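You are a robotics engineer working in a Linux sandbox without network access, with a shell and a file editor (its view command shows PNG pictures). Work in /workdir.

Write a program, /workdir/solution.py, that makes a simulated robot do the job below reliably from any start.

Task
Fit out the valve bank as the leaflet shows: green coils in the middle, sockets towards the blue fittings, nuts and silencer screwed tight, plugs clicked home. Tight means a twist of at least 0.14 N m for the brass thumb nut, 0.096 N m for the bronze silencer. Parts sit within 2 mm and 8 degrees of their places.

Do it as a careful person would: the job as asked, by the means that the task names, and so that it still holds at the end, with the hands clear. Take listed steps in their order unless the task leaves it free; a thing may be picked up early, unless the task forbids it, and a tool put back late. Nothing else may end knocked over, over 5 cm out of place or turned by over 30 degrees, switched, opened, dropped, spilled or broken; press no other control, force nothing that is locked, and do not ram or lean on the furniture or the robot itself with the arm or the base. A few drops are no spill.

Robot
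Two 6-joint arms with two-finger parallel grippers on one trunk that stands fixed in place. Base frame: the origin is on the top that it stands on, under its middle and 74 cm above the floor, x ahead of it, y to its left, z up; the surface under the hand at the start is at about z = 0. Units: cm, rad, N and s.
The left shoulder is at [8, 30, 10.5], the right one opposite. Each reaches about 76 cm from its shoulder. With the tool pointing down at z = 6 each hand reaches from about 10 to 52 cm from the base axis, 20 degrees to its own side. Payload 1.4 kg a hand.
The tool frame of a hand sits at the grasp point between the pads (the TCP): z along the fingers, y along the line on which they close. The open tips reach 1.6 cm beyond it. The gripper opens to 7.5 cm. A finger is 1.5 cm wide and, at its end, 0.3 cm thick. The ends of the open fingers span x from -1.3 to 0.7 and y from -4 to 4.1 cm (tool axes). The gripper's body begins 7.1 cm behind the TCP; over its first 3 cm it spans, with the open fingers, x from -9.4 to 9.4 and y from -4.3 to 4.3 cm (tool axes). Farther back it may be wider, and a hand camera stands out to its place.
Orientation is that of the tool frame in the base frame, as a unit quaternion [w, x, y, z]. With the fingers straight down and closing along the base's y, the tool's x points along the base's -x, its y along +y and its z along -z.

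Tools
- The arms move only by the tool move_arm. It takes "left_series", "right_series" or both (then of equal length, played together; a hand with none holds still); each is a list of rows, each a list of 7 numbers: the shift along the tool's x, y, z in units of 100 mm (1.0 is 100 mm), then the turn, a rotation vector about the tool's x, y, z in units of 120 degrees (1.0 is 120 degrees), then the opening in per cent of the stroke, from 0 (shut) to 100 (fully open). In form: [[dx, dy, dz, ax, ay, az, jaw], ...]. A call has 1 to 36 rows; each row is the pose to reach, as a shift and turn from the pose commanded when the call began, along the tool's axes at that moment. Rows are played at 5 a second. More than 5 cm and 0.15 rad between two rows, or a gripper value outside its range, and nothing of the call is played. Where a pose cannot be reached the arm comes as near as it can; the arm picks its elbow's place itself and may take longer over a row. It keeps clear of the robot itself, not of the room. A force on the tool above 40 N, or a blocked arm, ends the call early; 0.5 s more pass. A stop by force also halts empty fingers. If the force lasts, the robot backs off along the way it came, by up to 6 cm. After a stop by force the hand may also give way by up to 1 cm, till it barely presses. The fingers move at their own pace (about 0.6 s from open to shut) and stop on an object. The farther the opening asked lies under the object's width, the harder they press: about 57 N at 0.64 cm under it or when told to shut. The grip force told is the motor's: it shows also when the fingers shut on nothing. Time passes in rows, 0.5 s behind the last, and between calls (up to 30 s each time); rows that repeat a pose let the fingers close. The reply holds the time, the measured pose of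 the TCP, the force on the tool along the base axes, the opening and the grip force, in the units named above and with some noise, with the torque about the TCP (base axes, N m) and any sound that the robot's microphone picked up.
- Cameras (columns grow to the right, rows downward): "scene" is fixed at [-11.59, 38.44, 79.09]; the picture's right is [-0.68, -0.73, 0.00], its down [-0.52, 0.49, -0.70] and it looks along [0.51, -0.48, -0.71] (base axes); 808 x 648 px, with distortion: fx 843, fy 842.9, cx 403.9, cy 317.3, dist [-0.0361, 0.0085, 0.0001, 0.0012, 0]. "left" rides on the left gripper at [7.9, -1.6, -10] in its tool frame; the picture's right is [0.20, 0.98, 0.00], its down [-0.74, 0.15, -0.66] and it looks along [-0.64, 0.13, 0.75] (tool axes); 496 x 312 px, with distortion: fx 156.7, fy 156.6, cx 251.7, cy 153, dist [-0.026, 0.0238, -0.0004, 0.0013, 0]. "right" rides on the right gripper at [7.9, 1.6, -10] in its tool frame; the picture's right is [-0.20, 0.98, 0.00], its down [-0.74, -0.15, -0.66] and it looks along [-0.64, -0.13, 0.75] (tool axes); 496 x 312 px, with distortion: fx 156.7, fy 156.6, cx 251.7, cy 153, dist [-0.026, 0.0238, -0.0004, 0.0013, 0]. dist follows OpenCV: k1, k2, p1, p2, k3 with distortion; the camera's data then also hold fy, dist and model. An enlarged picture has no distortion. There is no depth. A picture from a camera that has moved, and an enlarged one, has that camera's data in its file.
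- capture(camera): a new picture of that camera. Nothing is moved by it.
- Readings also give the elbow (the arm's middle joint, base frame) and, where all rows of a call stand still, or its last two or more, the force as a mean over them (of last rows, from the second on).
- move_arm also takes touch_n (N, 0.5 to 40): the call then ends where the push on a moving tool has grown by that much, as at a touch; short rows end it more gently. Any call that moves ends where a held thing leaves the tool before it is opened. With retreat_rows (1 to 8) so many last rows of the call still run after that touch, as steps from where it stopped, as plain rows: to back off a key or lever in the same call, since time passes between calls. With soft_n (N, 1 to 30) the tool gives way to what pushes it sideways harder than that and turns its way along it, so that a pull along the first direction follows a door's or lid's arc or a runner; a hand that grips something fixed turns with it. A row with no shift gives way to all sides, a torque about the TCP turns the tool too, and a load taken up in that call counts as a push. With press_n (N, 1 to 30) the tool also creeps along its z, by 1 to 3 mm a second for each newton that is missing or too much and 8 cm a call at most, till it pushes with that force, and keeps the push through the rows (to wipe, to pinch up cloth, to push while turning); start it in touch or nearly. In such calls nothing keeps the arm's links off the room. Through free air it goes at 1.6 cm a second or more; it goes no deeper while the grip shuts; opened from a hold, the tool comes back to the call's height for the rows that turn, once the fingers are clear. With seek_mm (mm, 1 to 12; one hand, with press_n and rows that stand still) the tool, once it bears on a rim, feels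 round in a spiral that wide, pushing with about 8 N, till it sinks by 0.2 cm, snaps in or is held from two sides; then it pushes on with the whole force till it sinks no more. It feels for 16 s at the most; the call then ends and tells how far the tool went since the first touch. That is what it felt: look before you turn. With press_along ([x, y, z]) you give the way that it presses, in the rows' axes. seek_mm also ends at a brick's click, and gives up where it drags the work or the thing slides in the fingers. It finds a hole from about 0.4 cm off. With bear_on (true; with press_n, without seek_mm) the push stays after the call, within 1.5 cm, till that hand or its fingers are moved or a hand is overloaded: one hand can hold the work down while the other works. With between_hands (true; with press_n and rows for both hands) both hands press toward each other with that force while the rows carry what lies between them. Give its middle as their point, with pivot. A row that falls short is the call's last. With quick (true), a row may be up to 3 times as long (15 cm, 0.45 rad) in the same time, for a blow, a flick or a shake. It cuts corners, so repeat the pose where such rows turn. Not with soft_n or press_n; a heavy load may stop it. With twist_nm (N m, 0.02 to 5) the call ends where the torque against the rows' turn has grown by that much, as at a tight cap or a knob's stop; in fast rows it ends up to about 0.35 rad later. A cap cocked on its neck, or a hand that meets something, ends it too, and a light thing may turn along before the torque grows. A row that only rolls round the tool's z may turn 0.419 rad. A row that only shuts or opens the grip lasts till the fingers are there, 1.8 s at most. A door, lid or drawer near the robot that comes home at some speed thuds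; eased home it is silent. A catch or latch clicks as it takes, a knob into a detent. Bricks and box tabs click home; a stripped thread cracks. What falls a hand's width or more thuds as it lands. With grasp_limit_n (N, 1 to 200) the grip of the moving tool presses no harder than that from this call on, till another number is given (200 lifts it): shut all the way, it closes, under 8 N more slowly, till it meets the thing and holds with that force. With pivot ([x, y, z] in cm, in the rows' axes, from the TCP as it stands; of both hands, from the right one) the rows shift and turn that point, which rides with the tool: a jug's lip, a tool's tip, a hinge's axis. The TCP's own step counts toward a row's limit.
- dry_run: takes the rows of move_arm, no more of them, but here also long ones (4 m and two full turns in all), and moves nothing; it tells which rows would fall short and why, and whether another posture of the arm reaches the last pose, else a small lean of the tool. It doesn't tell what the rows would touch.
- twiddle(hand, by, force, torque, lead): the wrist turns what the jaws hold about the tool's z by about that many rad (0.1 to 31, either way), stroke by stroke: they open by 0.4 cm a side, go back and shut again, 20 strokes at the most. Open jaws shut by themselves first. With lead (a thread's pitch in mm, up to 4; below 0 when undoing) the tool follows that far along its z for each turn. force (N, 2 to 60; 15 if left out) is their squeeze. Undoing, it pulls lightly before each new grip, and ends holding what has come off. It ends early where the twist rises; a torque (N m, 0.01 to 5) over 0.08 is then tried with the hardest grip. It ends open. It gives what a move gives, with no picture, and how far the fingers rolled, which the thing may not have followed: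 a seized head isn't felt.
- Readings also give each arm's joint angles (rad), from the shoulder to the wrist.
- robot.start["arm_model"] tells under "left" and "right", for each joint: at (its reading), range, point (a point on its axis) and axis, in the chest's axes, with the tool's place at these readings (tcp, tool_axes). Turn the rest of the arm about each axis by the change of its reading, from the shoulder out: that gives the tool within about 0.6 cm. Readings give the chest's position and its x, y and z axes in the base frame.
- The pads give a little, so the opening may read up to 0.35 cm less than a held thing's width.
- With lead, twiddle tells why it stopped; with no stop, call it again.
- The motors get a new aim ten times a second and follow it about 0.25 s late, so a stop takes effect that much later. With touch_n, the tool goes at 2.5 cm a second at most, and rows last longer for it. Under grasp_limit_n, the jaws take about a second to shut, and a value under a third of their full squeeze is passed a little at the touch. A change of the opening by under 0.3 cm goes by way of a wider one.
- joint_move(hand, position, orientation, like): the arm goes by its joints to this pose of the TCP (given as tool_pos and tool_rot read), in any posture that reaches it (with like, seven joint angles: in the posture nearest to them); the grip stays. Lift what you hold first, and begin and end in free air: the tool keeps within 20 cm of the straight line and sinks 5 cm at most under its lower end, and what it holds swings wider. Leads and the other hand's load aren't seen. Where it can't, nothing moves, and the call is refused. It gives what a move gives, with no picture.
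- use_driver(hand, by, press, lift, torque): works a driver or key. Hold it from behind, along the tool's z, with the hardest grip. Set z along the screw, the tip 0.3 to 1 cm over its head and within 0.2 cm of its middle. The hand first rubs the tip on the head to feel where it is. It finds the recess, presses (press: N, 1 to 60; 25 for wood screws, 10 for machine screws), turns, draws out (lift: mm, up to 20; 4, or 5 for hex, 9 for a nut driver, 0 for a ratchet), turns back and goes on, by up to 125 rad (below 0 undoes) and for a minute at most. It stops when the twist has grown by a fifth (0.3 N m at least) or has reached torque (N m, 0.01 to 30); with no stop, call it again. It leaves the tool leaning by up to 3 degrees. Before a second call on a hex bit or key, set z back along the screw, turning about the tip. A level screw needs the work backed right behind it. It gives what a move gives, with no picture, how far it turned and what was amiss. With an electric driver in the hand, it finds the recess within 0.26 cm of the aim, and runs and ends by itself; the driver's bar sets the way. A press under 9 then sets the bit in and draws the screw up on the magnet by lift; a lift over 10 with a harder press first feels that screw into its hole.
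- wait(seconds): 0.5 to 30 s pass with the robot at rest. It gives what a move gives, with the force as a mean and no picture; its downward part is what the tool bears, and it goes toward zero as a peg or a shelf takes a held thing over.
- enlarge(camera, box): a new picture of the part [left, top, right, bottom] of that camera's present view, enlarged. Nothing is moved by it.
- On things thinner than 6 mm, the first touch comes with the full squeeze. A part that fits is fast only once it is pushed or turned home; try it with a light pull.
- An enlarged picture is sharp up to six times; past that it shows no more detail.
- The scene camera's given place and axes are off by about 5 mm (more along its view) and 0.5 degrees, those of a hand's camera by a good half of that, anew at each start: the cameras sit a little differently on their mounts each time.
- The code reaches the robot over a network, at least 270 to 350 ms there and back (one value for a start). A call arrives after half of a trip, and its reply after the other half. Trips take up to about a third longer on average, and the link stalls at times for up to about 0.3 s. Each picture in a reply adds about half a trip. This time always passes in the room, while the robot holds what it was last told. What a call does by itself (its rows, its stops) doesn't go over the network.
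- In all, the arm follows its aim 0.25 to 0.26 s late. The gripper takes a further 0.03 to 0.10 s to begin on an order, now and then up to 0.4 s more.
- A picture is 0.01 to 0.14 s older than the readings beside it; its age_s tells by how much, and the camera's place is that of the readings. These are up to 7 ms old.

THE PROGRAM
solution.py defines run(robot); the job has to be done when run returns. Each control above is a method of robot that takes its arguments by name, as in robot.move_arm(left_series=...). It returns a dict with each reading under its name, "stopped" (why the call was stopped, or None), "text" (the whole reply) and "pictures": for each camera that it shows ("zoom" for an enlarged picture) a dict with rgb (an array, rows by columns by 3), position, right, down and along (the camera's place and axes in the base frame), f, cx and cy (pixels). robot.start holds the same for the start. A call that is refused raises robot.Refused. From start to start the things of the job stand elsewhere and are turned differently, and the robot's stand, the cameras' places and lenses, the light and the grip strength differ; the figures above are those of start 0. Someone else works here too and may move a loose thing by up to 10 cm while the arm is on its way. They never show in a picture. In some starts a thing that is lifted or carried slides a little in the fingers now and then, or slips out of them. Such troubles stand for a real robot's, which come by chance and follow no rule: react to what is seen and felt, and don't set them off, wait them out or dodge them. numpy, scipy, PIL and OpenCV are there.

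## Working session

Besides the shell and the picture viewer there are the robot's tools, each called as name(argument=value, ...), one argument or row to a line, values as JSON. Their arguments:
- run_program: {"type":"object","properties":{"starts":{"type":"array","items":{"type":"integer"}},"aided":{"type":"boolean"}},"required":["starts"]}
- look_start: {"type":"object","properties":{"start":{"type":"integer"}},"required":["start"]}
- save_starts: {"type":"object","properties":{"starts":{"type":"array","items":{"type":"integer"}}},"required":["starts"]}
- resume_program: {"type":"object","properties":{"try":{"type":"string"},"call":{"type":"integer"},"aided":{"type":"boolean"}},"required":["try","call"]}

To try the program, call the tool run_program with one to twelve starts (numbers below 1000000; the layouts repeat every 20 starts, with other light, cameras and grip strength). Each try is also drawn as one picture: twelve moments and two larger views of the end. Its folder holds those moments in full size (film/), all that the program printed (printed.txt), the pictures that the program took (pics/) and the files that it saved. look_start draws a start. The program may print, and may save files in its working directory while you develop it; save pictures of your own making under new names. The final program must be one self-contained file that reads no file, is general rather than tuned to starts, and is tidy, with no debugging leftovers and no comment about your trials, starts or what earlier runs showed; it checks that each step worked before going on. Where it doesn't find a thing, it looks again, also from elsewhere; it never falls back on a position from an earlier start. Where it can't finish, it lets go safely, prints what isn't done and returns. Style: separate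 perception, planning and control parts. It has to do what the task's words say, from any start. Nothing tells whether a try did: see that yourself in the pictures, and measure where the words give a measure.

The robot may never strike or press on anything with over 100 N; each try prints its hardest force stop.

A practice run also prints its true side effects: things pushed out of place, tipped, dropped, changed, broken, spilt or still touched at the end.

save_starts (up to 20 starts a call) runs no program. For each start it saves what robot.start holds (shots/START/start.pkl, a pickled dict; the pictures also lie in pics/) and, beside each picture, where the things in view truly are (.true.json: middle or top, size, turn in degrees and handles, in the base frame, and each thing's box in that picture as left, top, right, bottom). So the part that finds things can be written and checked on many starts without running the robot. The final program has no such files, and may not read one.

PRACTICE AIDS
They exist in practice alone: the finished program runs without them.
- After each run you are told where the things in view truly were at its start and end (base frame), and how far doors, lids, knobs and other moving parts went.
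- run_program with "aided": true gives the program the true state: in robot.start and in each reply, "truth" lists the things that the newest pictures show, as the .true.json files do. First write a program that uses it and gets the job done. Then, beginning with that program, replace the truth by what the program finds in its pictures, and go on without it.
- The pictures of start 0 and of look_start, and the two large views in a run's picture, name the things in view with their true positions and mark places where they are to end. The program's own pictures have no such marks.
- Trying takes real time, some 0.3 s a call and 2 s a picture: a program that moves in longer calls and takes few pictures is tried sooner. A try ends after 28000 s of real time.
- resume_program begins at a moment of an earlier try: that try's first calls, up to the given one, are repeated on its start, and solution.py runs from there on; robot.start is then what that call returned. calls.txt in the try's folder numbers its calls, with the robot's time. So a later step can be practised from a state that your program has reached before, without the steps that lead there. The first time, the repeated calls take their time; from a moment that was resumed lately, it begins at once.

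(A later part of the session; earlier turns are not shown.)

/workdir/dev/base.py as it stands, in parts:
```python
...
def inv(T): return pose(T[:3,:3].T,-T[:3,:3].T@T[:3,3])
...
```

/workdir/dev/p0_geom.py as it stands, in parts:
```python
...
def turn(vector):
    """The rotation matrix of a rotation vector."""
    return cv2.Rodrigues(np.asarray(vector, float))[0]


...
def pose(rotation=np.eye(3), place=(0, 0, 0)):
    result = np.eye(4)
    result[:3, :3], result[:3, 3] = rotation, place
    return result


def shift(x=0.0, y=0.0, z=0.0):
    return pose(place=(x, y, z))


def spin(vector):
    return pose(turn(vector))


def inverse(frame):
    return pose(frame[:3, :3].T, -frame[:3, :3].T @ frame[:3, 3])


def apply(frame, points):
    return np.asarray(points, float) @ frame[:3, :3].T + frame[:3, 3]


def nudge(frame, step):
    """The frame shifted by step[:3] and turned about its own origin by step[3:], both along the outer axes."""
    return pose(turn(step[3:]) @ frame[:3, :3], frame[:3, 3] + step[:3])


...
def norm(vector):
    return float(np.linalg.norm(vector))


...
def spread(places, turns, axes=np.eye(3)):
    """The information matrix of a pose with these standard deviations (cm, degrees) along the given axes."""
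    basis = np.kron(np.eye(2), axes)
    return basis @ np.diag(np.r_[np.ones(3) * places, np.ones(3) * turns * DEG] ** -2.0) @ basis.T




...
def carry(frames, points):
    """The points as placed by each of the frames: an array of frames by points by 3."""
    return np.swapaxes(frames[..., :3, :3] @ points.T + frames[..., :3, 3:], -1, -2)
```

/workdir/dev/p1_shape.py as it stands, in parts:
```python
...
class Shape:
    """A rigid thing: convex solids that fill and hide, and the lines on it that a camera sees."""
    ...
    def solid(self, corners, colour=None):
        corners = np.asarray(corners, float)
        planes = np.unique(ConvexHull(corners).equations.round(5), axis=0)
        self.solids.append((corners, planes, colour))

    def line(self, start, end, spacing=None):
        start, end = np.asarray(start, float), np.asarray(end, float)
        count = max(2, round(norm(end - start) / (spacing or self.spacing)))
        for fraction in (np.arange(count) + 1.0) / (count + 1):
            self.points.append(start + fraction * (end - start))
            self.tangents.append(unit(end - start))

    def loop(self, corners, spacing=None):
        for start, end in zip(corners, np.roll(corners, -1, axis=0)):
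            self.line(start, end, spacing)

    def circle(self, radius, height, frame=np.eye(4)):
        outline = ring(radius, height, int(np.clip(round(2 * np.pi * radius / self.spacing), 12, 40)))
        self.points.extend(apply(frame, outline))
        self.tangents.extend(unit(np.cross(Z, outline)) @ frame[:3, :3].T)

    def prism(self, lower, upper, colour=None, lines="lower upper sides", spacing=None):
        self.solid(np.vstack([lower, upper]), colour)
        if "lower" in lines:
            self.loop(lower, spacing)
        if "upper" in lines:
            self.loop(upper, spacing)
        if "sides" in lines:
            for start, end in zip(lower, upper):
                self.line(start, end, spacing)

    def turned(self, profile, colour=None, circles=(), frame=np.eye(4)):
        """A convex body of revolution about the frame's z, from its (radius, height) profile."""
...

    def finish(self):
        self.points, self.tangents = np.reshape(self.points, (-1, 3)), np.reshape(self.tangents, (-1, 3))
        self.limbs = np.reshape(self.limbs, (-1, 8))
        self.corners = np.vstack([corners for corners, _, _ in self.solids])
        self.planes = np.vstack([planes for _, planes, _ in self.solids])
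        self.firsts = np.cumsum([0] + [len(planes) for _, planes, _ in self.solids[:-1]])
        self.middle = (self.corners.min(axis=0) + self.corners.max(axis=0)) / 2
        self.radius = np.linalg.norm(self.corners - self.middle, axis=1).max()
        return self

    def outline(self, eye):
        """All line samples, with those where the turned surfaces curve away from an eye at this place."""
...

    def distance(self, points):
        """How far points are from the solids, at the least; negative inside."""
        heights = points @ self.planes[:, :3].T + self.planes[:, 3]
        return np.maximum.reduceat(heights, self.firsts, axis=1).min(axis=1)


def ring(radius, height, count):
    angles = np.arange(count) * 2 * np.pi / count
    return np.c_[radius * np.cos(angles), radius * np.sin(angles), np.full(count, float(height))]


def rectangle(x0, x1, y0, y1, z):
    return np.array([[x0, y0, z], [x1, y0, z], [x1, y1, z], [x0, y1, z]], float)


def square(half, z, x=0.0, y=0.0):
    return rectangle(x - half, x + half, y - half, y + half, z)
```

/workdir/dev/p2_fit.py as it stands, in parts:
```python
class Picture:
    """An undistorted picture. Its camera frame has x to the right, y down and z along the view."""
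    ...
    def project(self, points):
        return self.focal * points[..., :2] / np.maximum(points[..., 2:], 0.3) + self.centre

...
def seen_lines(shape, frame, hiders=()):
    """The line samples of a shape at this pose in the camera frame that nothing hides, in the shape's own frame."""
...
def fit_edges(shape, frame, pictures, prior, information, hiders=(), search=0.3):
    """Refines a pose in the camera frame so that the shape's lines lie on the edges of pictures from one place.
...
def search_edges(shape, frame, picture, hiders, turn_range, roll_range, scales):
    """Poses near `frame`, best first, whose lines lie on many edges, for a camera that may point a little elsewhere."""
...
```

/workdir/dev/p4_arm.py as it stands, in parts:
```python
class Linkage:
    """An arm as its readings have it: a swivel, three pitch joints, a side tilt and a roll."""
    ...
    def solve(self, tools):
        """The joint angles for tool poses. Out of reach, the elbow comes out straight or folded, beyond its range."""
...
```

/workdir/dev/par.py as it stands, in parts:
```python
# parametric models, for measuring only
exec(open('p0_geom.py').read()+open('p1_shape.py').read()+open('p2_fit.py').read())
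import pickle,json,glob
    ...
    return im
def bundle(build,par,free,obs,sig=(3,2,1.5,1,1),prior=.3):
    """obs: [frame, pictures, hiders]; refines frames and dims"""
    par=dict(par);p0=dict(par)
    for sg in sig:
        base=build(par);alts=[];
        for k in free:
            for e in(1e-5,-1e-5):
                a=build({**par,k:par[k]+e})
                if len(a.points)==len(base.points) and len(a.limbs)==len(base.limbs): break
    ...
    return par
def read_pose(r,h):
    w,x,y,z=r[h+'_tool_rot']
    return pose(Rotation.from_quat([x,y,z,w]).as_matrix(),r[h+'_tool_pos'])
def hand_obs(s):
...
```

```bash
cd /workdir/dev; python3 - <<'E'
s=open('p1_shape.py').read()
s=s.replace('''    def finish(self):''','''    def mark(self, outline, normal, colour, lines=True):
        self.marks.append((np.asarray(outline, float), np.asarray(normal, float), colour))
        if lines:
            self.loop(outline)

    def spot(self, radius, height, normal, colour):
        self.mark(ring(radius, height, 10), normal, colour, lines=False)
        self.circle(radius, height)

    def finish(self):''')
s=s.replace('''    def distance(self, points):''','''    def patches(self, eye):
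        """The convex patches that an eye at this place sees, with their colours, the farthest first."""
        solids = sorted(self.solids, key=lambda solid: -norm(solid[0].mean(axis=0) - eye))
        marks = [(outline, colour) for outline, normal, colour in self.marks if (eye - outline[0]) @ normal > 0]
        return [(corners, colour) for corners, _, colour in solids] + marks

    def distance(self, points):''')
open('p1_shape.py','w').write(s)
E
cat > p1b_things.py <<'E'


MAT, BOARD, PALE, BLACK, GREEN, ORANGE, BRASS, BRONZE = range(8)

# The site frame lies on the table under the manifold's middle, with x away from the blue fittings.
BOARD_TOP, BLOCK_TOP = 1.5, 3.99
BOARD_EDGES = (-7.5, 18.4, -27.4, 27.4)
STEMS = [shift(1.725, y, BLOCK_TOP) for y in (10.4, 5.2, 0.0, -5.2)]
STEM_HEIGHT = 4.04
PORT = shift(1.70, -10.59, BLOCK_TOP)
COIL_HEIGHT = 2.98
SOCKET = shift(-3.21, 0, 0.5)
SOCKET_RIM = 1.44


def board_shape():
    """The board with the manifold and the empty holders."""
    shape = Shape(0.25)
    shape.prism(rectangle(*BOARD_EDGES, 0), rectangle(*BOARD_EDGES, BOARD_TOP), BOARD, "upper", 1.0)
    shape.loop(rectangle(-6.99, -5.58, -4.51, 4.51, BOARD_TOP), 0.4)
    frame, block = (-4.61, 4.61, -13.86, 13.86), (-3.75, 3.75, -12.98, 12.98)
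    shape.prism(rectangle(*frame, BOARD_TOP), rectangle(*frame, 2.64), PALE, "upper", 0.8)
    shape.prism(rectangle(*block, BOARD_TOP), rectangle(*block, BLOCK_TOP), PALE, "upper", 0.52)
    shape.loop(rectangle(-2.58, -1.37, -12.43, -8.41, BLOCK_TOP))
    shape.circle(0.507, 0, PORT)
    for stem in STEMS:
        shape.turned([(0.496, 0), (0.496, 2.85)], PALE, [0], stem)
        shape.turned([(0.388, 3.0), (0.388, 3.92), (0.287, STEM_HEIGHT)], BRASS, [2], stem)
        for y in stem[1, 3] + np.array([-1.73, 1.73]):
            foot, ridge = rectangle(-2.09, -0.87, y - 0.18, y + 0.18, BLOCK_TOP), rectangle(-2.09, -0.87, y, y, 4.35)
            shape.prism(foot, ridge, PALE, "")
            for start, end in (foot[:2], foot[2:], foot[::3], (foot[1], ridge[1]), (foot[2], ridge[2])):
                shape.line(start, end)
        fitting = shift(-3.75, stem[1, 3], 3.36) @ spin(-Y * 90 * DEG)
        shape.turned([(0.55, 0), (0.55, 0.96)], PALE, [], fitting)
        shape.turned([(0.5, 0.96), (0.5, 1.35)], PALE, [0, 1], fitting)
        shape.circle(0.31, 1.35, fitting)
    #HOLDERS
    return shape.finish()


def coil_shape(colour):
    """A coil, from the foot of its bore, with its socket towards -x."""
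    shape = Shape(0.2)
    x, floor = SOCKET[0, 3], SOCKET[2, 3]
    shape.prism(rectangle(-1.7, 1.67, -1.48, 1.48, 0), rectangle(-1.7, 1.67, -1.48, 1.48, COIL_HEIGHT), colour)
    foot, brim = rectangle(-4.7, -1.7, -1.48, 1.48, 0), rectangle(-4.7, -1.7, -1.48, 1.48, 1.34)
    rim, pocket = square(1.43, SOCKET_RIM, x), square(0.77, 1.2, x)
    for ends in ([0, 1], [1, 2], [2, 3], [3, 0]):
        shape.solid(np.vstack([level[ends] for level in (foot, brim, rim, pocket, square(0.77, 0, x))]), colour)
    shape.solid(np.vstack([square(0.77, 0, x), square(0.77, floor, x)]), colour)
    for level in (foot, brim, rim, pocket):
        shape.loop(level)
    for corner in (0, 3):
        shape.line(foot[corner], brim[corner])
    shape.spot(0.945, COIL_HEIGHT, Z, PALE)
    shape.spot(0.546, COIL_HEIGHT, Z, BLACK)
    shape.spot(0.546, 0, -Z, BLACK)
    for side in (-1, 1):
        shape.mark(rectangle(-1.19, 1.19, 1.0, 2.05, side * 1.48)[:, [0, 2, 1]], side * Y, PALE)
    return shape.finish()


def plug_shape():
    shape = Shape(0.16)
    shape.prism(square(1.01, 0.8), square(1.01, 3.3), ORANGE)
    shape.prism(square(0.735, 0.23), square(0.735, 0.8), BLACK, "lower sides")
    shape.prism(square(0.52, 0), square(0.735, 0.23), BLACK, "lower")
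    shape.turned([(0.28, 3.3), (0.28, 3.4)], PALE, [1])
    return shape.finish()


def nut_shape():
    shape = Shape(0.16)
    shape.turned([(1.085, 0), (1.085, 1.15), (0.78, 1.4)], BRASS, [0, 1, 2])
    shape.spot(0.44, 0, -Z, BLACK)
    return shape.finish()


def silencer_shape():
    shape = Shape(0.16)
    shape.turned([(0.37, 0), (0.48, 0.12), (0.48, 0.8)], BRASS, [0])
    shape.prism(ring(1.04, 0.8, 6), ring(1.04, 1.6, 6), BRASS)
    shape.turned([(0.81, 1.6), (0.81, 3.38), (0.66, 3.6)], BRONZE, [0, 2])
    return shape.finish()


def leaflet_shape():
    """The leaflet, from the middle of its foot; it leans towards +x."""
    shape = Shape(0.8)
    foot = np.array([[0, -21.0, 0], [0, 21.0, 0]])
    face = np.vstack([foot, foot[::-1] + 29.7 * turn(Y * 27 * DEG) @ Z])
    shape.solid(np.vstack([face, face + 0.2 * X]), PALE)
    shape.loop(face)
    return shape.finish()


def finger_sections(width, side):
    """Three cross sections of a finger in the tool frame, from its tip up."""
    sections = []
    for z, thickness in ((1.587, 0.279), (-1.28, 0.644), (-6.26, 2.41)):
        share = (1.587 - z) / 7.85
        inside = width / 2 + 0.17 * share
        sections.append(rectangle(0.693 + 0.34 * share, -0.604 - 5.9 * share, side * inside, side * (inside + thickness), z))
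    return sections


def gripper_shape(width):
    """The fingers at this opening and the body behind them, in the tool frame."""
    shape = Shape(0.2)
    for side in (-1, 1):
        tip, middle, top = finger_sections(width, side)
        shape.prism(tip, middle, BLACK, "sides", 0.25)
        shape.prism(middle, top, BLACK, "sides", 0.3)
        shape.loop(tip, 0.11)
        shape.line(top[0], top[3], 0.3)
    shape.prism(rectangle(-9.4, 1.2, -5.2, 5.2, -6.3), rectangle(-9.4, 1.2, -5.2, 5.2, -10), BLACK, "")
    shape.prism(rectangle(-9.0, -0.6, -3.6, 3.6, -10), rectangle(-13.0, -0.6, -3.6, 3.6, -20), BLACK, "")
    return shape.finish()
E
cat >> p4_arm.py <<'E'


class Calibration:
    """Where an arm's tool truly is in the site frame, learnt from what its camera sees of the board.

    The unknowns are, for each joint, its offset, its sag under gravity and its backlash; then the error of the
    arm's foot and that of the tool. What they leave unexplained in the newest sight holds for postures near it.
    """

    DOUBT = np.r_[[2.5 * DEG] * 6, [0.8 * DEG] * 6, [0.2 * DEG] * 6, 1.5, 1.5, 0.4, [0.5 * DEG] * 3, [0.12] * 3,
                  [0.4 * DEG] * 3]
    LEVERS = np.array([40, 40, 30, 10, 8, 4])
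    SCATTER = np.linalg.inv(spread(0.05, 0.15))

    def __init__(self, linkage, base):
        self.linkage, self.base = linkage, base
        self.values, self.covariance = np.zeros(30), np.diag(self.DOUBT ** 2)
        self.newest, self.leftover = np.zeros(6), np.zeros(6)

    def bends(self, joints, values):
        frames = self.linkage.frames(joints)
        weight = carry(frames[-1], np.array([[-4.0, 0, -9.0]]))[..., 0, :]
        levers = np.stack([np.cross(frame[..., :3, axis], weight - frame[..., :3, 3])[..., 2]
                           for frame, axis in zip(frames, Linkage.AXES)], axis=-1)
        return values[..., :6] + values[..., 6:12] * levers / self.LEVERS + values[..., 12:18] * np.tanh(levers)

    def predict(self, joints, values):
        """The tool pose for each set of values."""
        tools = self.linkage.tool(joints + self.bends(joints, values))
        return np.array([nudge(self.base, one[18:24]) @ tool @ nudge(np.eye(4), one[24:])
                         for tool, one in zip(tools, values)])

    def slopes(self, joints):
        tools = self.predict(joints, self.values + 1e-4 * np.vstack([np.zeros(30), np.eye(30)]))
        return tools[0], np.array([gap(tool, tools[0]) for tool in tools[1:]]).T / 1e-4

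    def tool(self, joints):
        nearness = np.exp(-np.sum((joints - self.newest) ** 2) / 0.3)
        return nudge(self.predict(joints, self.values[None])[0], nearness * self.leftover)

    def doubt(self, joints):
        """The covariance of the tool's pose."""
        slopes = self.slopes(joints)[1]
        return slopes @ self.covariance @ slopes.T + self.SCATTER

    def learn(self, joints, tool, information):
        """Takes in a measured tool pose."""
        weight = information @ np.linalg.inv(np.eye(6) + self.SCATTER @ information)
        before, trust = self.values, np.linalg.inv(self.covariance)
        for _ in range(3):
            expected, slopes = self.slopes(joints)
            self.covariance = np.linalg.inv(trust + slopes.T @ weight @ slopes)
            pull = slopes.T @ weight @ gap(tool, expected) + trust @ (before - self.values)
            self.values = self.values + self.covariance @ pull
        self.newest = joints
        self.leftover = self.SCATTER @ weight @ gap(tool, self.predict(joints, self.values[None])[0])

    def rough_joints(self, tools):
        """The joint readings for many true tool poses, good enough for planning."""
        base, offset = nudge(self.base, self.values[18:24]), nudge(np.eye(4), self.values[24:])
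        joints = self.linkage.solve(inverse(base) @ tools @ inverse(offset))
        return joints - self.bends(joints, self.values)

    def joints(self, tool):
        aim = tool
        for _ in range(3):
            aim = nudge(aim, gap(tool, self.tool(self.rough_joints(aim))))
        return self.rough_joints(aim)
E
cat > lib.py <<'E'
import os
os.environ['OPENBLAS_NUM_THREADS']='1'
import glob,pickle,time,sys,json
exec(compile(''.join(open(f).read() for f in sorted(glob.glob('/workdir/dev/p[0-9]*.py'),key=lambda f:f.replace('_','!'))),'all','exec'))
np.set_printoptions(precision=2,suppress=True,linewidth=170)
def draw(pic,items,k=1,hiders=(),gam=1):
    im=cv2.resize(np.uint8(255*(pic.rgb[...,::-1]/255.)**gam),None,fx=k,fy=k,interpolation=cv2.INTER_CUBIC)
    for sh,fr in items:
        P,T=seen_lines(sh,fr,hiders)
        a=(pic.project(apply(fr,P-.04*T))+.5)*k-.5;b=(pic.project(apply(fr,P+.04*T))+.5)*k-.5
        for u,v in zip(a,b):
            if abs(u).max()<5000: cv2.line(im,tuple((u*16).astype(int)),tuple((v*16).astype(int)),(255,0,255),1,cv2.LINE_AA,4)
    return im
def rpose(r,h):
    w,x,y,z=r[h+'_tool_rot']
    return pose(Rotation.from_quat([x,y,z,w]).as_matrix(),r[h+'_tool_pos'])
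def sheet(ims,n,f='/workdir/v/a.png'):
    ims=list(ims)
    while len(ims)%n: ims.append(ims[0]*0)
    cv2.imwrite(f,np.vstack([np.hstack(ims[i:i+n]) for i in range(0,len(ims),n)]))
E
cat > t2.py <<'E'
from lib import *
B=board_shape();G=gripper_shape(7.5);ims=[];OUT=[]
for s in (0,2,4,10,13,16,17,19):
    st,sc,c,T,out=pickle.load(open(f'../runs/008_start{s}/log.pkl','rb'))
    base=shift(5.5-c[0],-c[1]);cal={h:Calibration(Linkage(st,h),base) for h in('left','right')}
    for i in (1,2,0,4,5,3):
        if i>=len(out):continue
        h,r,w,zs=out[i];C=cal[h];q=C.linkage.solve(rpose(r,h));P=Picture(w);M=inverse(rpose(r,h))@P.camera
        hid=[(G,inverse(M),.3)];t=time.time()
        fr=inverse(C.tool(q)@M);D=C.doubt(q);sd=np.sqrt(np.linalg.eigvalsh(D[3:,3:]).max())
        cands=search_edges(B,fr,P,hid,min(2.5*sd,10*DEG),min(2*sd,7.5*DEG),(-.06,-.03,0,.03,.06))[:4] if sd>.7*DEG else [fr]
        f=max((fit_edges(B,x,[P],x,spread(2,5),hid,.4) for x in cands),key=lambda f:f.support)
        tool=inverse(f.frame)@inverse(M);e=gap(tool,C.tool(q))
        print(s,h,i,'sd %.1f sup %.2f n %d'%(sd/DEG,f.support,f.count),e[:3],e[3:]/DEG,'%.1fs'%(time.time()-t))
        if f.support>.35:
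            C.learn(q,tool,spread(.05,.1));OUT.append((s,h,i,f.frame,M))
        if s in(2,17): ims.append(draw(P,[(B,f.frame),(G,inverse(M))],1,[(G,inverse(M),-.03)]))
sheet(ims,3);pickle.dump(OUT,open('loc8.pkl','wb'))
E
python3 t2.py
```

```text
0 left 1 sd 4.5 sup 0.77 n 449 [-0.26  0.47 -0.05] [1.34 2.46 0.34] 0.5s
0 left 2 sd 0.3 sup 0.80 n 761 [ 0.1   0.15 -0.12] [ 0.39 -0.19  0.11] 0.0s
0 left 0 sd 0.4 sup 0.91 n 100 [0.11 0.09 0.09] [-0.87 -0.53  0.02] 0.0s
0 right 4 sd 4.5 sup 0.83 n 322 [ 0.31 -0.22 -0.38] [-1.51 -2.22 -1.58] 0.4s
0 right 5 sd 0.3 sup 0.76 n 809 [ 0.08 -0.1   0.01] [-0.12 -0.11  0.12] 0.0s
0 right 3 sd 0.3 sup 0.81 n 188 [ 0.03  0.06 -0.  ] [ 0.18 -0.01  0.05] 0.0s
2 left 1 sd 4.5 sup 0.81 n 478 [-0.67 -0.5   0.27] [-1.58 -1.2  -0.35] 0.5s
2 left 2 sd 0.4 sup 0.83 n 776 [-0.01 -0.19  0.08] [ 0.1  -0.16  0.1 ] 0.0s
2 left 0 sd 0.4 sup 0.95 n 52 [0.05 0.1  0.08] [-0.12 -0.21  0.06] 0.0s
2 right 4 sd 4.5 sup 0.85 n 421 [-0.07  1.05  0.34] [ 0.7  -2.41 -0.21] 0.5s
2 right 5 sd 0.4 sup 0.83 n 810 [0.   0.22 0.08] [-0.25 -0.18  0.  ] 0.0s
2 right 3 sd 0.3 sup 0.96 n 56 [ 0.24 -0.06 -0.19] [ 0.68 -0.02  0.24] 0.0s
4 left 1 sd 4.5 sup 0.86 n 464 [-0.15  0.23 -0.01] [ 1.38  4.26 -1.4 ] 0.4s
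4 left 2 sd 0.3 sup 0.82 n 727 [ 0.07  0.05 -0.25] [-0.09 -0.14  0.11] 0.0s
4 left 0 sd 0.2 sup 0.85 n 456 [-0.02  0.11 -0.01] [0.   0.17 0.14] 0.0s
4 right 4 sd 4.5 sup 0.81 n 420 [-0.1   0.08  0.07] [-1.09  0.46  1.58] 0.5s
4 right 5 sd 0.3 sup 0.79 n 778 [ 0.16  0.07 -0.07] [-0.22 -0.14 -0.04] 0.0s
4 right 3 sd 0.4 sup 0.90 n 55 [-0.08 -0.01  0.14] [ 0.51 -0.97 -0.2 ] 0.0s
10 left 1 sd 4.5 sup 0.76 n 431 [0.15 0.28 0.16] [ 2.33  0.36 -1.19] 0.5s
10 left 2 sd 0.3 sup 0.76 n 781 [ 0.1   0.08 -0.09] [ 0.18 -0.64 -0.08] 0.0s
10 left 0 sd 0.4 sup 0.88 n 86 [0.04 0.14 0.04] [-0.43 -0.09  0.17] 0.0s
10 right 4 sd 4.5 sup 0.81 n 417 [ 0.14 -0.22 -0.17] [-0.41  3.32  1.51] 0.4s
10 right 5 sd 0.3 sup 0.75 n 764 [ 0.13  0.08 -0.22] [-0.14 -0.2   0.13] 0.0s
10 right 3 sd 0.3 sup 0.79 n 306 [-0.08 -0.    0.02] [ 0.21  0.12 -0.07] 0.0s
13 left 1 sd 4.5 sup 0.80 n 492 [-0.81 -1.06  0.69] [-2.92 -3.49 -1.56] 0.5s
13 left 2 sd 0.4 sup 0.53 n 809 [0.09 0.16 0.23] [-0.56  0.   -0.34] 0.0s
13 left 0 sd 0.3 sup 0.95 n 60 [-0.18  0.38  0.07] [0.28 0.11 0.24] 0.0s
13 right 4 sd 4.5 sup 0.85 n 398 [ 0.06  0.33 -0.21] [ 2.03 -1.39 -0.29] 0.4s
13 right 5 sd 0.3 sup 0.80 n 789 [-0.02  0.11  0.01] [-0.17 -0.09  0.09] 0.0s
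13 right 3 sd 0.4 sup 1.00 n 49 [0.15 0.05 0.01] [ 0.38 -0.32  0.09] 0.0s
16 left 1 sd 4.5 sup 0.88 n 430 [-0.14  0.11  0.01] [ 0.98  0.59 -0.04] 0.5s
16 left 2 sd 0.3 sup 0.86 n 777 [ 0.04  0.08 -0.09] [ 0.23 -0.15 -0.02] 0.0s
16 left 0 sd 0.3 sup 0.92 n 74 [-0.08  0.04 -0.06] [-0.16 -0.1   0.12] 0.0s
16 right 4 sd 4.5 sup 0.91 n 372 [ 0.96 -0.94 -0.42] [-2.93  1.81  3.79] 0.5s
16 right 5 sd 0.3 sup 0.84 n 761 [ 0.1  -0.06 -0.21] [-0.36  0.   -0.04] 0.0s
16 right 3 sd 0.4 sup 0.94 n 45 [-0.15  0.23 -0.2 ] [ 0.48 -0.24 -0.01] 0.0s
17 left 1 sd 4.5 sup 0.85 n 456 [-0.23 -0.67  0.21] [-1.95 -2.1  -0.18] 0.5s
17 left 2 sd 0.4 sup 0.87 n 788 [ 0.05 -0.18  0.04] [ 0.06 -0.16 -0.02] 0.0s
17 left 0 sd 0.4 sup 0.99 n 51 [ 0.11  0.12 -0.03] [-0.35 -0.24 -0.08] 0.0s
17 right 4 sd 4.5 sup 0.89 n 385 [ 0.43  0.33 -0.04] [ 0.4  -1.75  1.85] 0.4s
17 right 5 sd 0.4 sup 0.86 n 789 [-0.03  0.24 -0.04] [-0.15  0.1  -0.12] 0.0s
17 right 3 sd 0.3 sup 1.00 n 55 [ 0.19 -0.11 -0.03] [ 0.37 -0.11  0.17] 0.0s
19 left 1 sd 4.5 sup 0.83 n 421 [ 0.05 -0.36  0.43] [ 0.37 -1.85  1.78] 0.5s
19 left 2 sd 0.3 sup 0.84 n 811 [0.06 0.12 0.04] [ 0.11 -0.24  0.04] 0.0s
19 left 0 sd 0.3 sup 0.92 n 166 [ 0.01  0.03 -0.02] [-0.19 -0.26  0.02] 0.0s
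19 right 4 sd 4.5 sup 0.82 n 401 [-0.12  0.32  0.79] [-1.7  -0.91 -0.67] 0.5s
19 right 5 sd 0.3 sup 0.84 n 821 [ 0.14 -0.07  0.13] [-0.2  -0.19 -0.1 ] 0.0s
19 right 3 sd 0.3 sup 0.97 n 103 [-0.03 -0.1  -0.13] [ 0.4  -0.16  0.06] 0.0s
```

View /workdir/v/a.png

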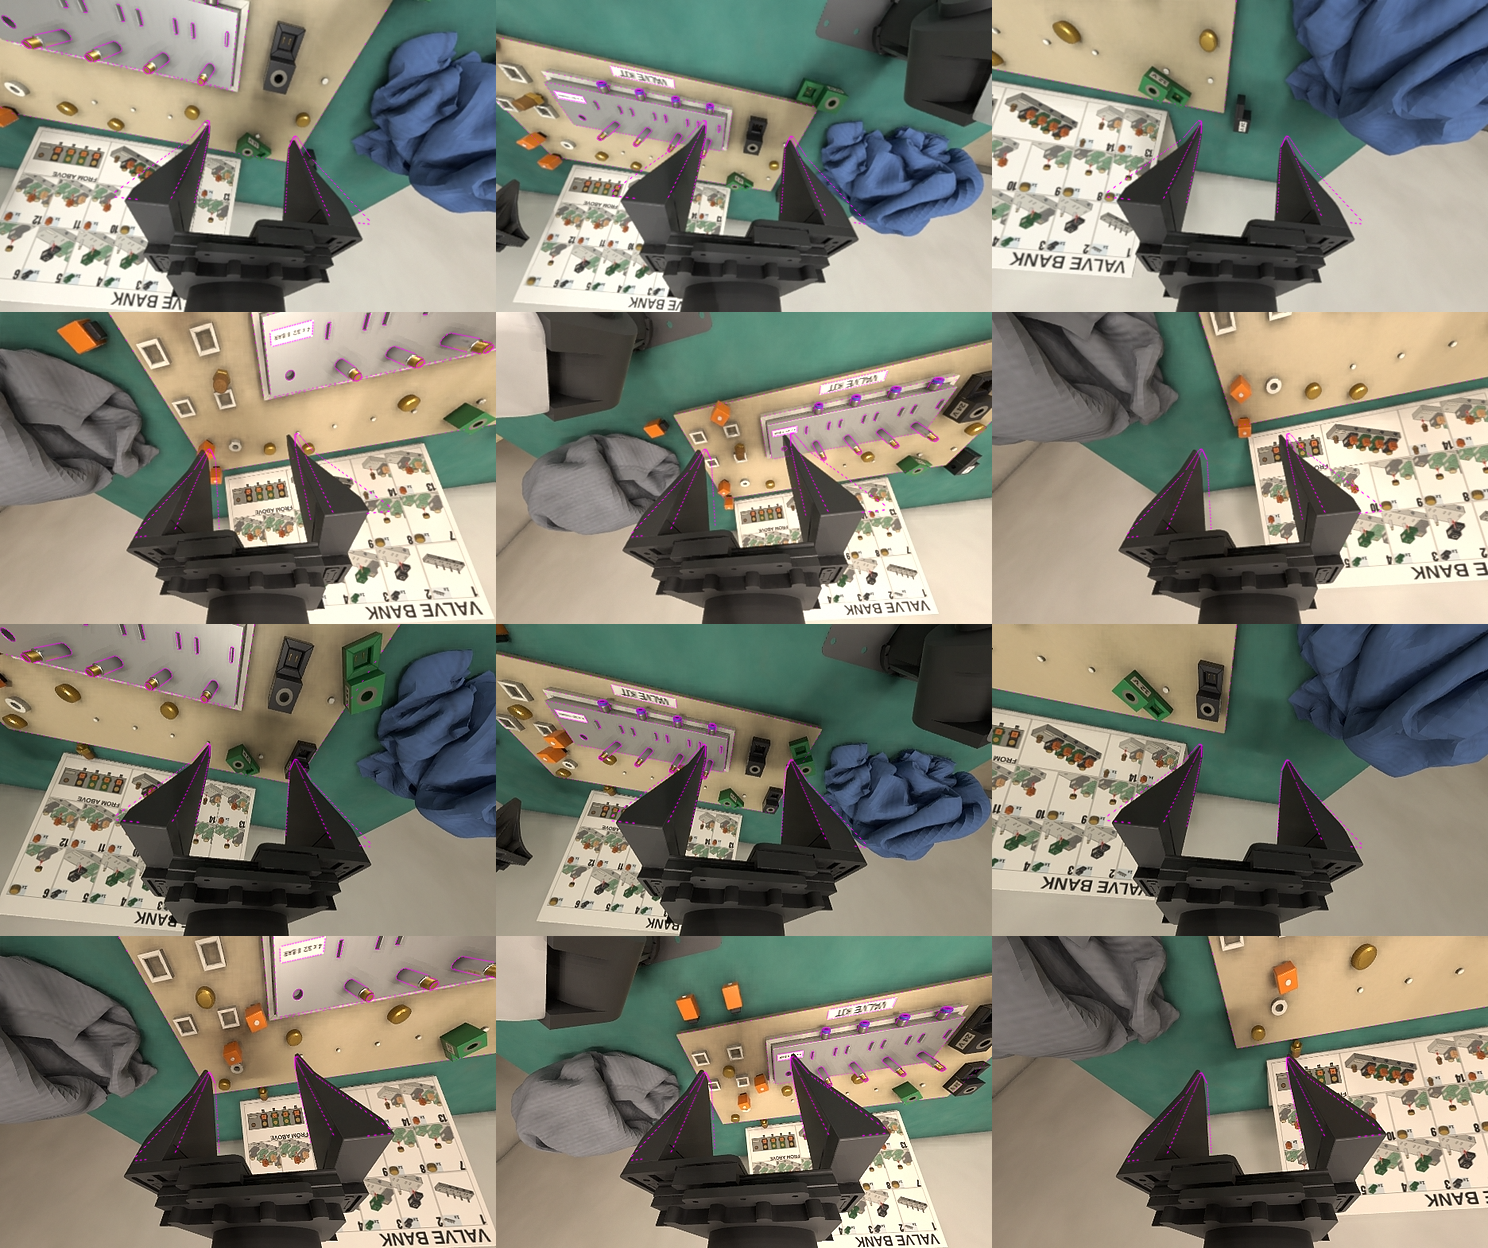

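```bash
cd /workdir/dev; cat > t3.py <<'E'
from lib import *
src=open('par.py').read();exec(src[src.index('def bundle'):src.index('def read_pose')])
L=pickle.load(open('loc8.pkl','rb'));G=gripper_shape(7.5);D={}
obs=[]
for s,h,i,fr,M in L:
    if i in(0,3): continue
    if s not in D: D[s]=pickle.load(open(f'../runs/008_start{s}/log.pkl','rb'))
    o=D[s][4][i];obs.append([fr,[Picture(o[2])]+[Picture(z) for z in o[3]][:4],[(G,inverse(M),.4)],s,h,i])
H=dict(ax=3.3,bx=-3.3,y1=-19.1,y2=-25.1,ho=1.25,hi=.8,hh=2.4,rx=11.9,ry=-20.1,ro=1.1,ri=.55,rh=2.4,cx1=12.6,cx2=1.1,cy1=18.5,cy2=25,cr=.4,ch=2.4,nx=11.9,ny=9,nd=6,nr=.3,nh=2.1)
B0=board_shape()
def build(p):
    g=type('P',(),p);s=Shape(.25)
    s.solids=list(B0.solids);s.points=list(B0.points);s.tangents=list(B0.tangents);s.limbs=list(B0.limbs)
    for x in(g.ax,g.bx):
        for y in(g.y1,g.y2):
            s.prism(square(g.ho,1.5,x,y),square(g.ho,g.hh,x,y),None,'lower upper');s.loop(square(g.hi,g.hh,x,y))
    F=shift(g.rx,g.ry);s.turned([(g.ro,1.5),(g.ro,g.rh)],None,[0,1],F);s.circle(g.ri,g.rh,F)
    for x in(g.cx1,g.cx2):
        for y in(g.cy1,g.cy2): s.turned([(g.cr,1.5),(g.cr,g.ch)],None,[1],shift(x,y))
    for k in range(4): s.turned([(g.nr,1.5),(g.nr,g.nh)],None,[1],shift(g.nx,g.ny-k*g.nd))
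    return s.finish()
ob=[o[:3] for o in obs]
p=bundle(build,H,list(H),ob,(9,7,5,4,3,2,1.5,1,1),.6)
S=build(p);ims=[]
for k in(0,2,8,10,14,15,20,22,26):
    o=ob[k];ims.append(draw(o[1][min(2,len(o[1])-1)],[(S,o[0])],1,o[2]))
sheet(ims,3)
E
time python3 t3.py; grep -h -A0 leaflet ../shots/{2,3,15}/pics/000_scene.true.json | python3 -c "
import sys,re
for l in sys.stdin.read().split('{\"name\"'):
    if 'leaflet' in l: print(l[:200])"
```

```text
support 0.72 ax=3.712 bx=-2.988 y1=-19.093 y2=-25.246 ho=1.211 hi=0.801 hh=1.839 rx=12.052 ry=-20.015 ro=1.098 ri=0.536 rh=2.292 cx1=12.416 cx2=0.833 cy1=18.445 cy2=24.642 cr=0.295 ch=2.786 nx=12.024 ny=8.991 nd=5.996 nr=0.276 nh=1.890
: "valve leaflet", "centre": [56.8, -6.9, 13.3], "size": [42.0, 19.3, 26.5], "yaw": -89.0, "tilt": 0, "foot_top_z": [0.0, 26.5], "box": [324, -21, 653, 186]}]}
--
{"time_s": 0.0, "things": [
: "valve leaflet", "centre": [62.2, 15.0, 13.3], "size": [42.0, 19.3, 26.5], "yaw": -89.0, "tilt": 0, "foot_top_z": [0.0, 26.5], "box": [387, 116, 570, 315]}]}
--
{"time_s": 0.0, "things": [
: "valve leaflet", "centre": [58.1, 8.4, 13.3], "size": [42.0, 19.3, 26.5], "yaw": -89.0, "tilt": 0, "foot_top_z": [0.0, 26.5], "box": [449, 61, 807, 383]}]}

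real	0m10.112s
user	0m8.988s
sys	0m1.086s
```

View /workdir/v/a.png

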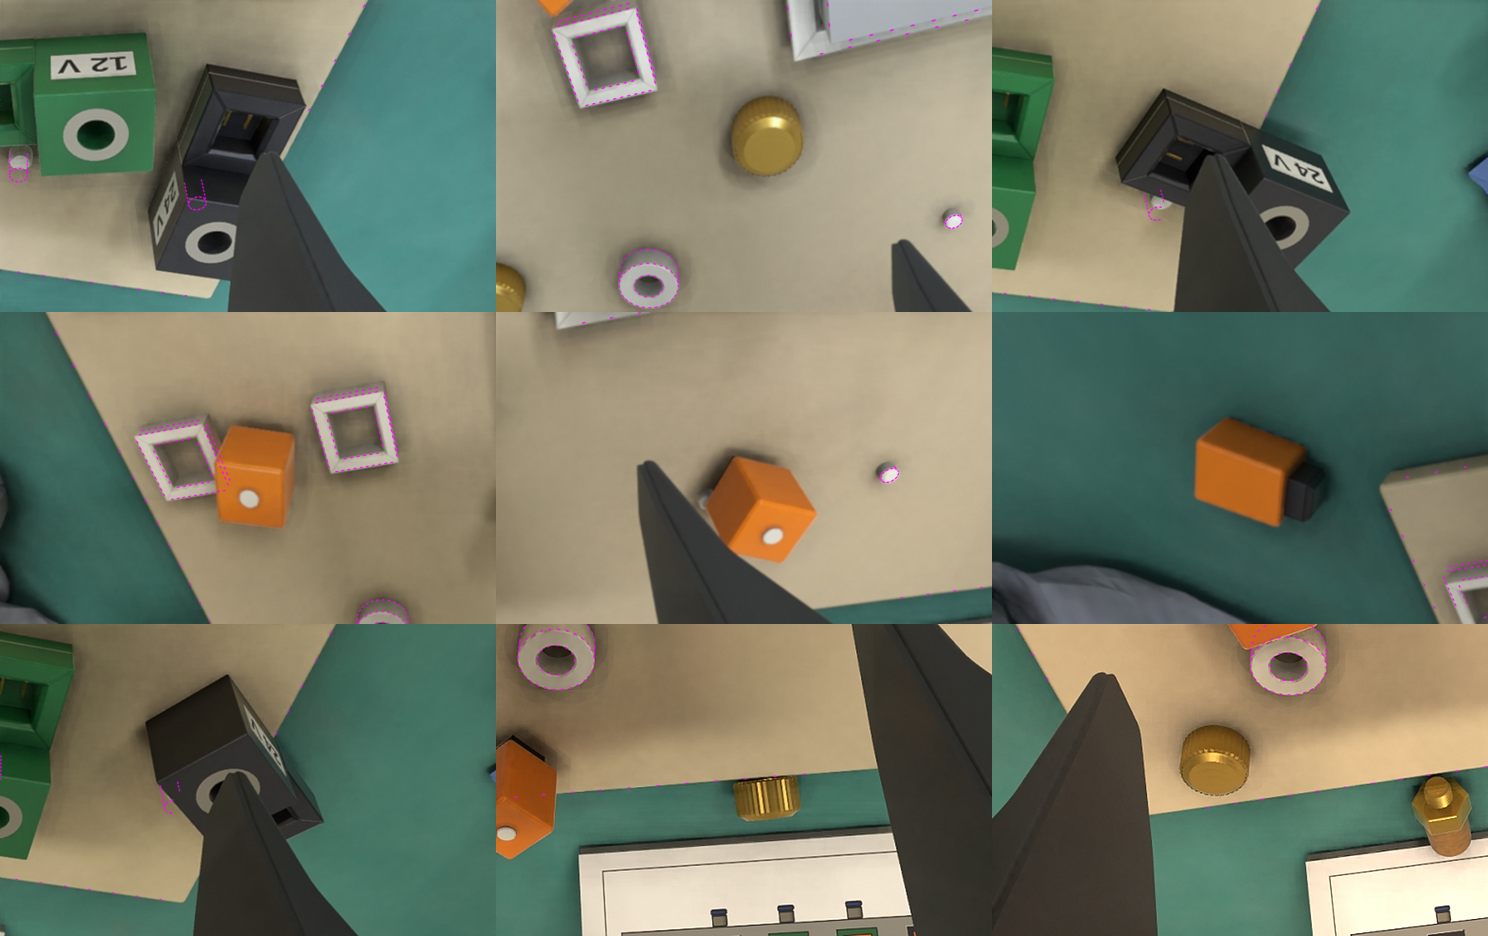

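```bash
cd /workdir/dev; sed -i 's/^H=dict.*/H=dict(ax=3.5,bx=-3.0,y1=-19,y2=-25,ho=1.2,hi=.8,hh=2.2,rx=12,ry=-20,ro=1.1,ri=.55,rh=2.3,cx1=12.5,cx2=1.0,cy1=18.5,cy2=25,cr=.35,ch=2.0,nx=12,ny=9,nd=6,nr=.3,nh=1.9)/; s/(9,7,5,4,3,2,1.5,1,1),.6/(4,3,2,1.5,1,1),.3/' t3.py; cat >> t3.py <<'E'
LF=dict(w=21,l=29.7,a=.47,z=0.)
def lf(p):
    s=Shape(.5);foot=np.array([[0,-p['w'],p['z']],[0,p['w'],p['z']]]);face=np.vstack([foot,foot[::-1]+p['l']*turn(Y*p['a'])@Z])
    s.solid(np.vstack([face+.1*X,face+.2*X]));s.loop(face);return s.finish()
ims=[]
for s in D:
    t=[t for t in D[s][3] if 'leaflet' in t['name']];c=D[s][2]
    if not t: continue
    t=t[0];F=shift(t['centre'][0]-c[0]+5.5,t['centre'][1]-c[1])@spin(Z*(t['yaw']+90)*DEG)@shift(-9.65)
    print(s,F[:2,3],t['yaw'])
    for o in obs:
        if o[3]==s and o[5] in(1,4): ims.append(draw(o[1][0],[(lf(LF),o[0]@F)],1,o[2]))
sheet(ims[:6],3,'../v/b.png')
E
python3 t3.py; python3 -c "
import cv2,numpy as np
a=cv2.imread('../v/a.png');b=cv2.imread('../v/b.png');cv2.imwrite('../v/a.png',np.vstack([a[:624],b]))"
```

```text
support 0.75 ax=3.512 bx=-3.003 y1=-19.008 y2=-25.028 ho=1.190 hi=0.786 hh=2.299 rx=12.057 ry=-20.007 ro=1.096 ri=0.535 rh=2.298 cx1=12.507 cx2=1.044 cy1=18.512 cy2=24.991 cr=0.379 ch=1.902? nx=12.019 ny=8.997 nd=5.998 nr=0.279 nh=1.898
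2 [21.75 -4.57] -89.0
```

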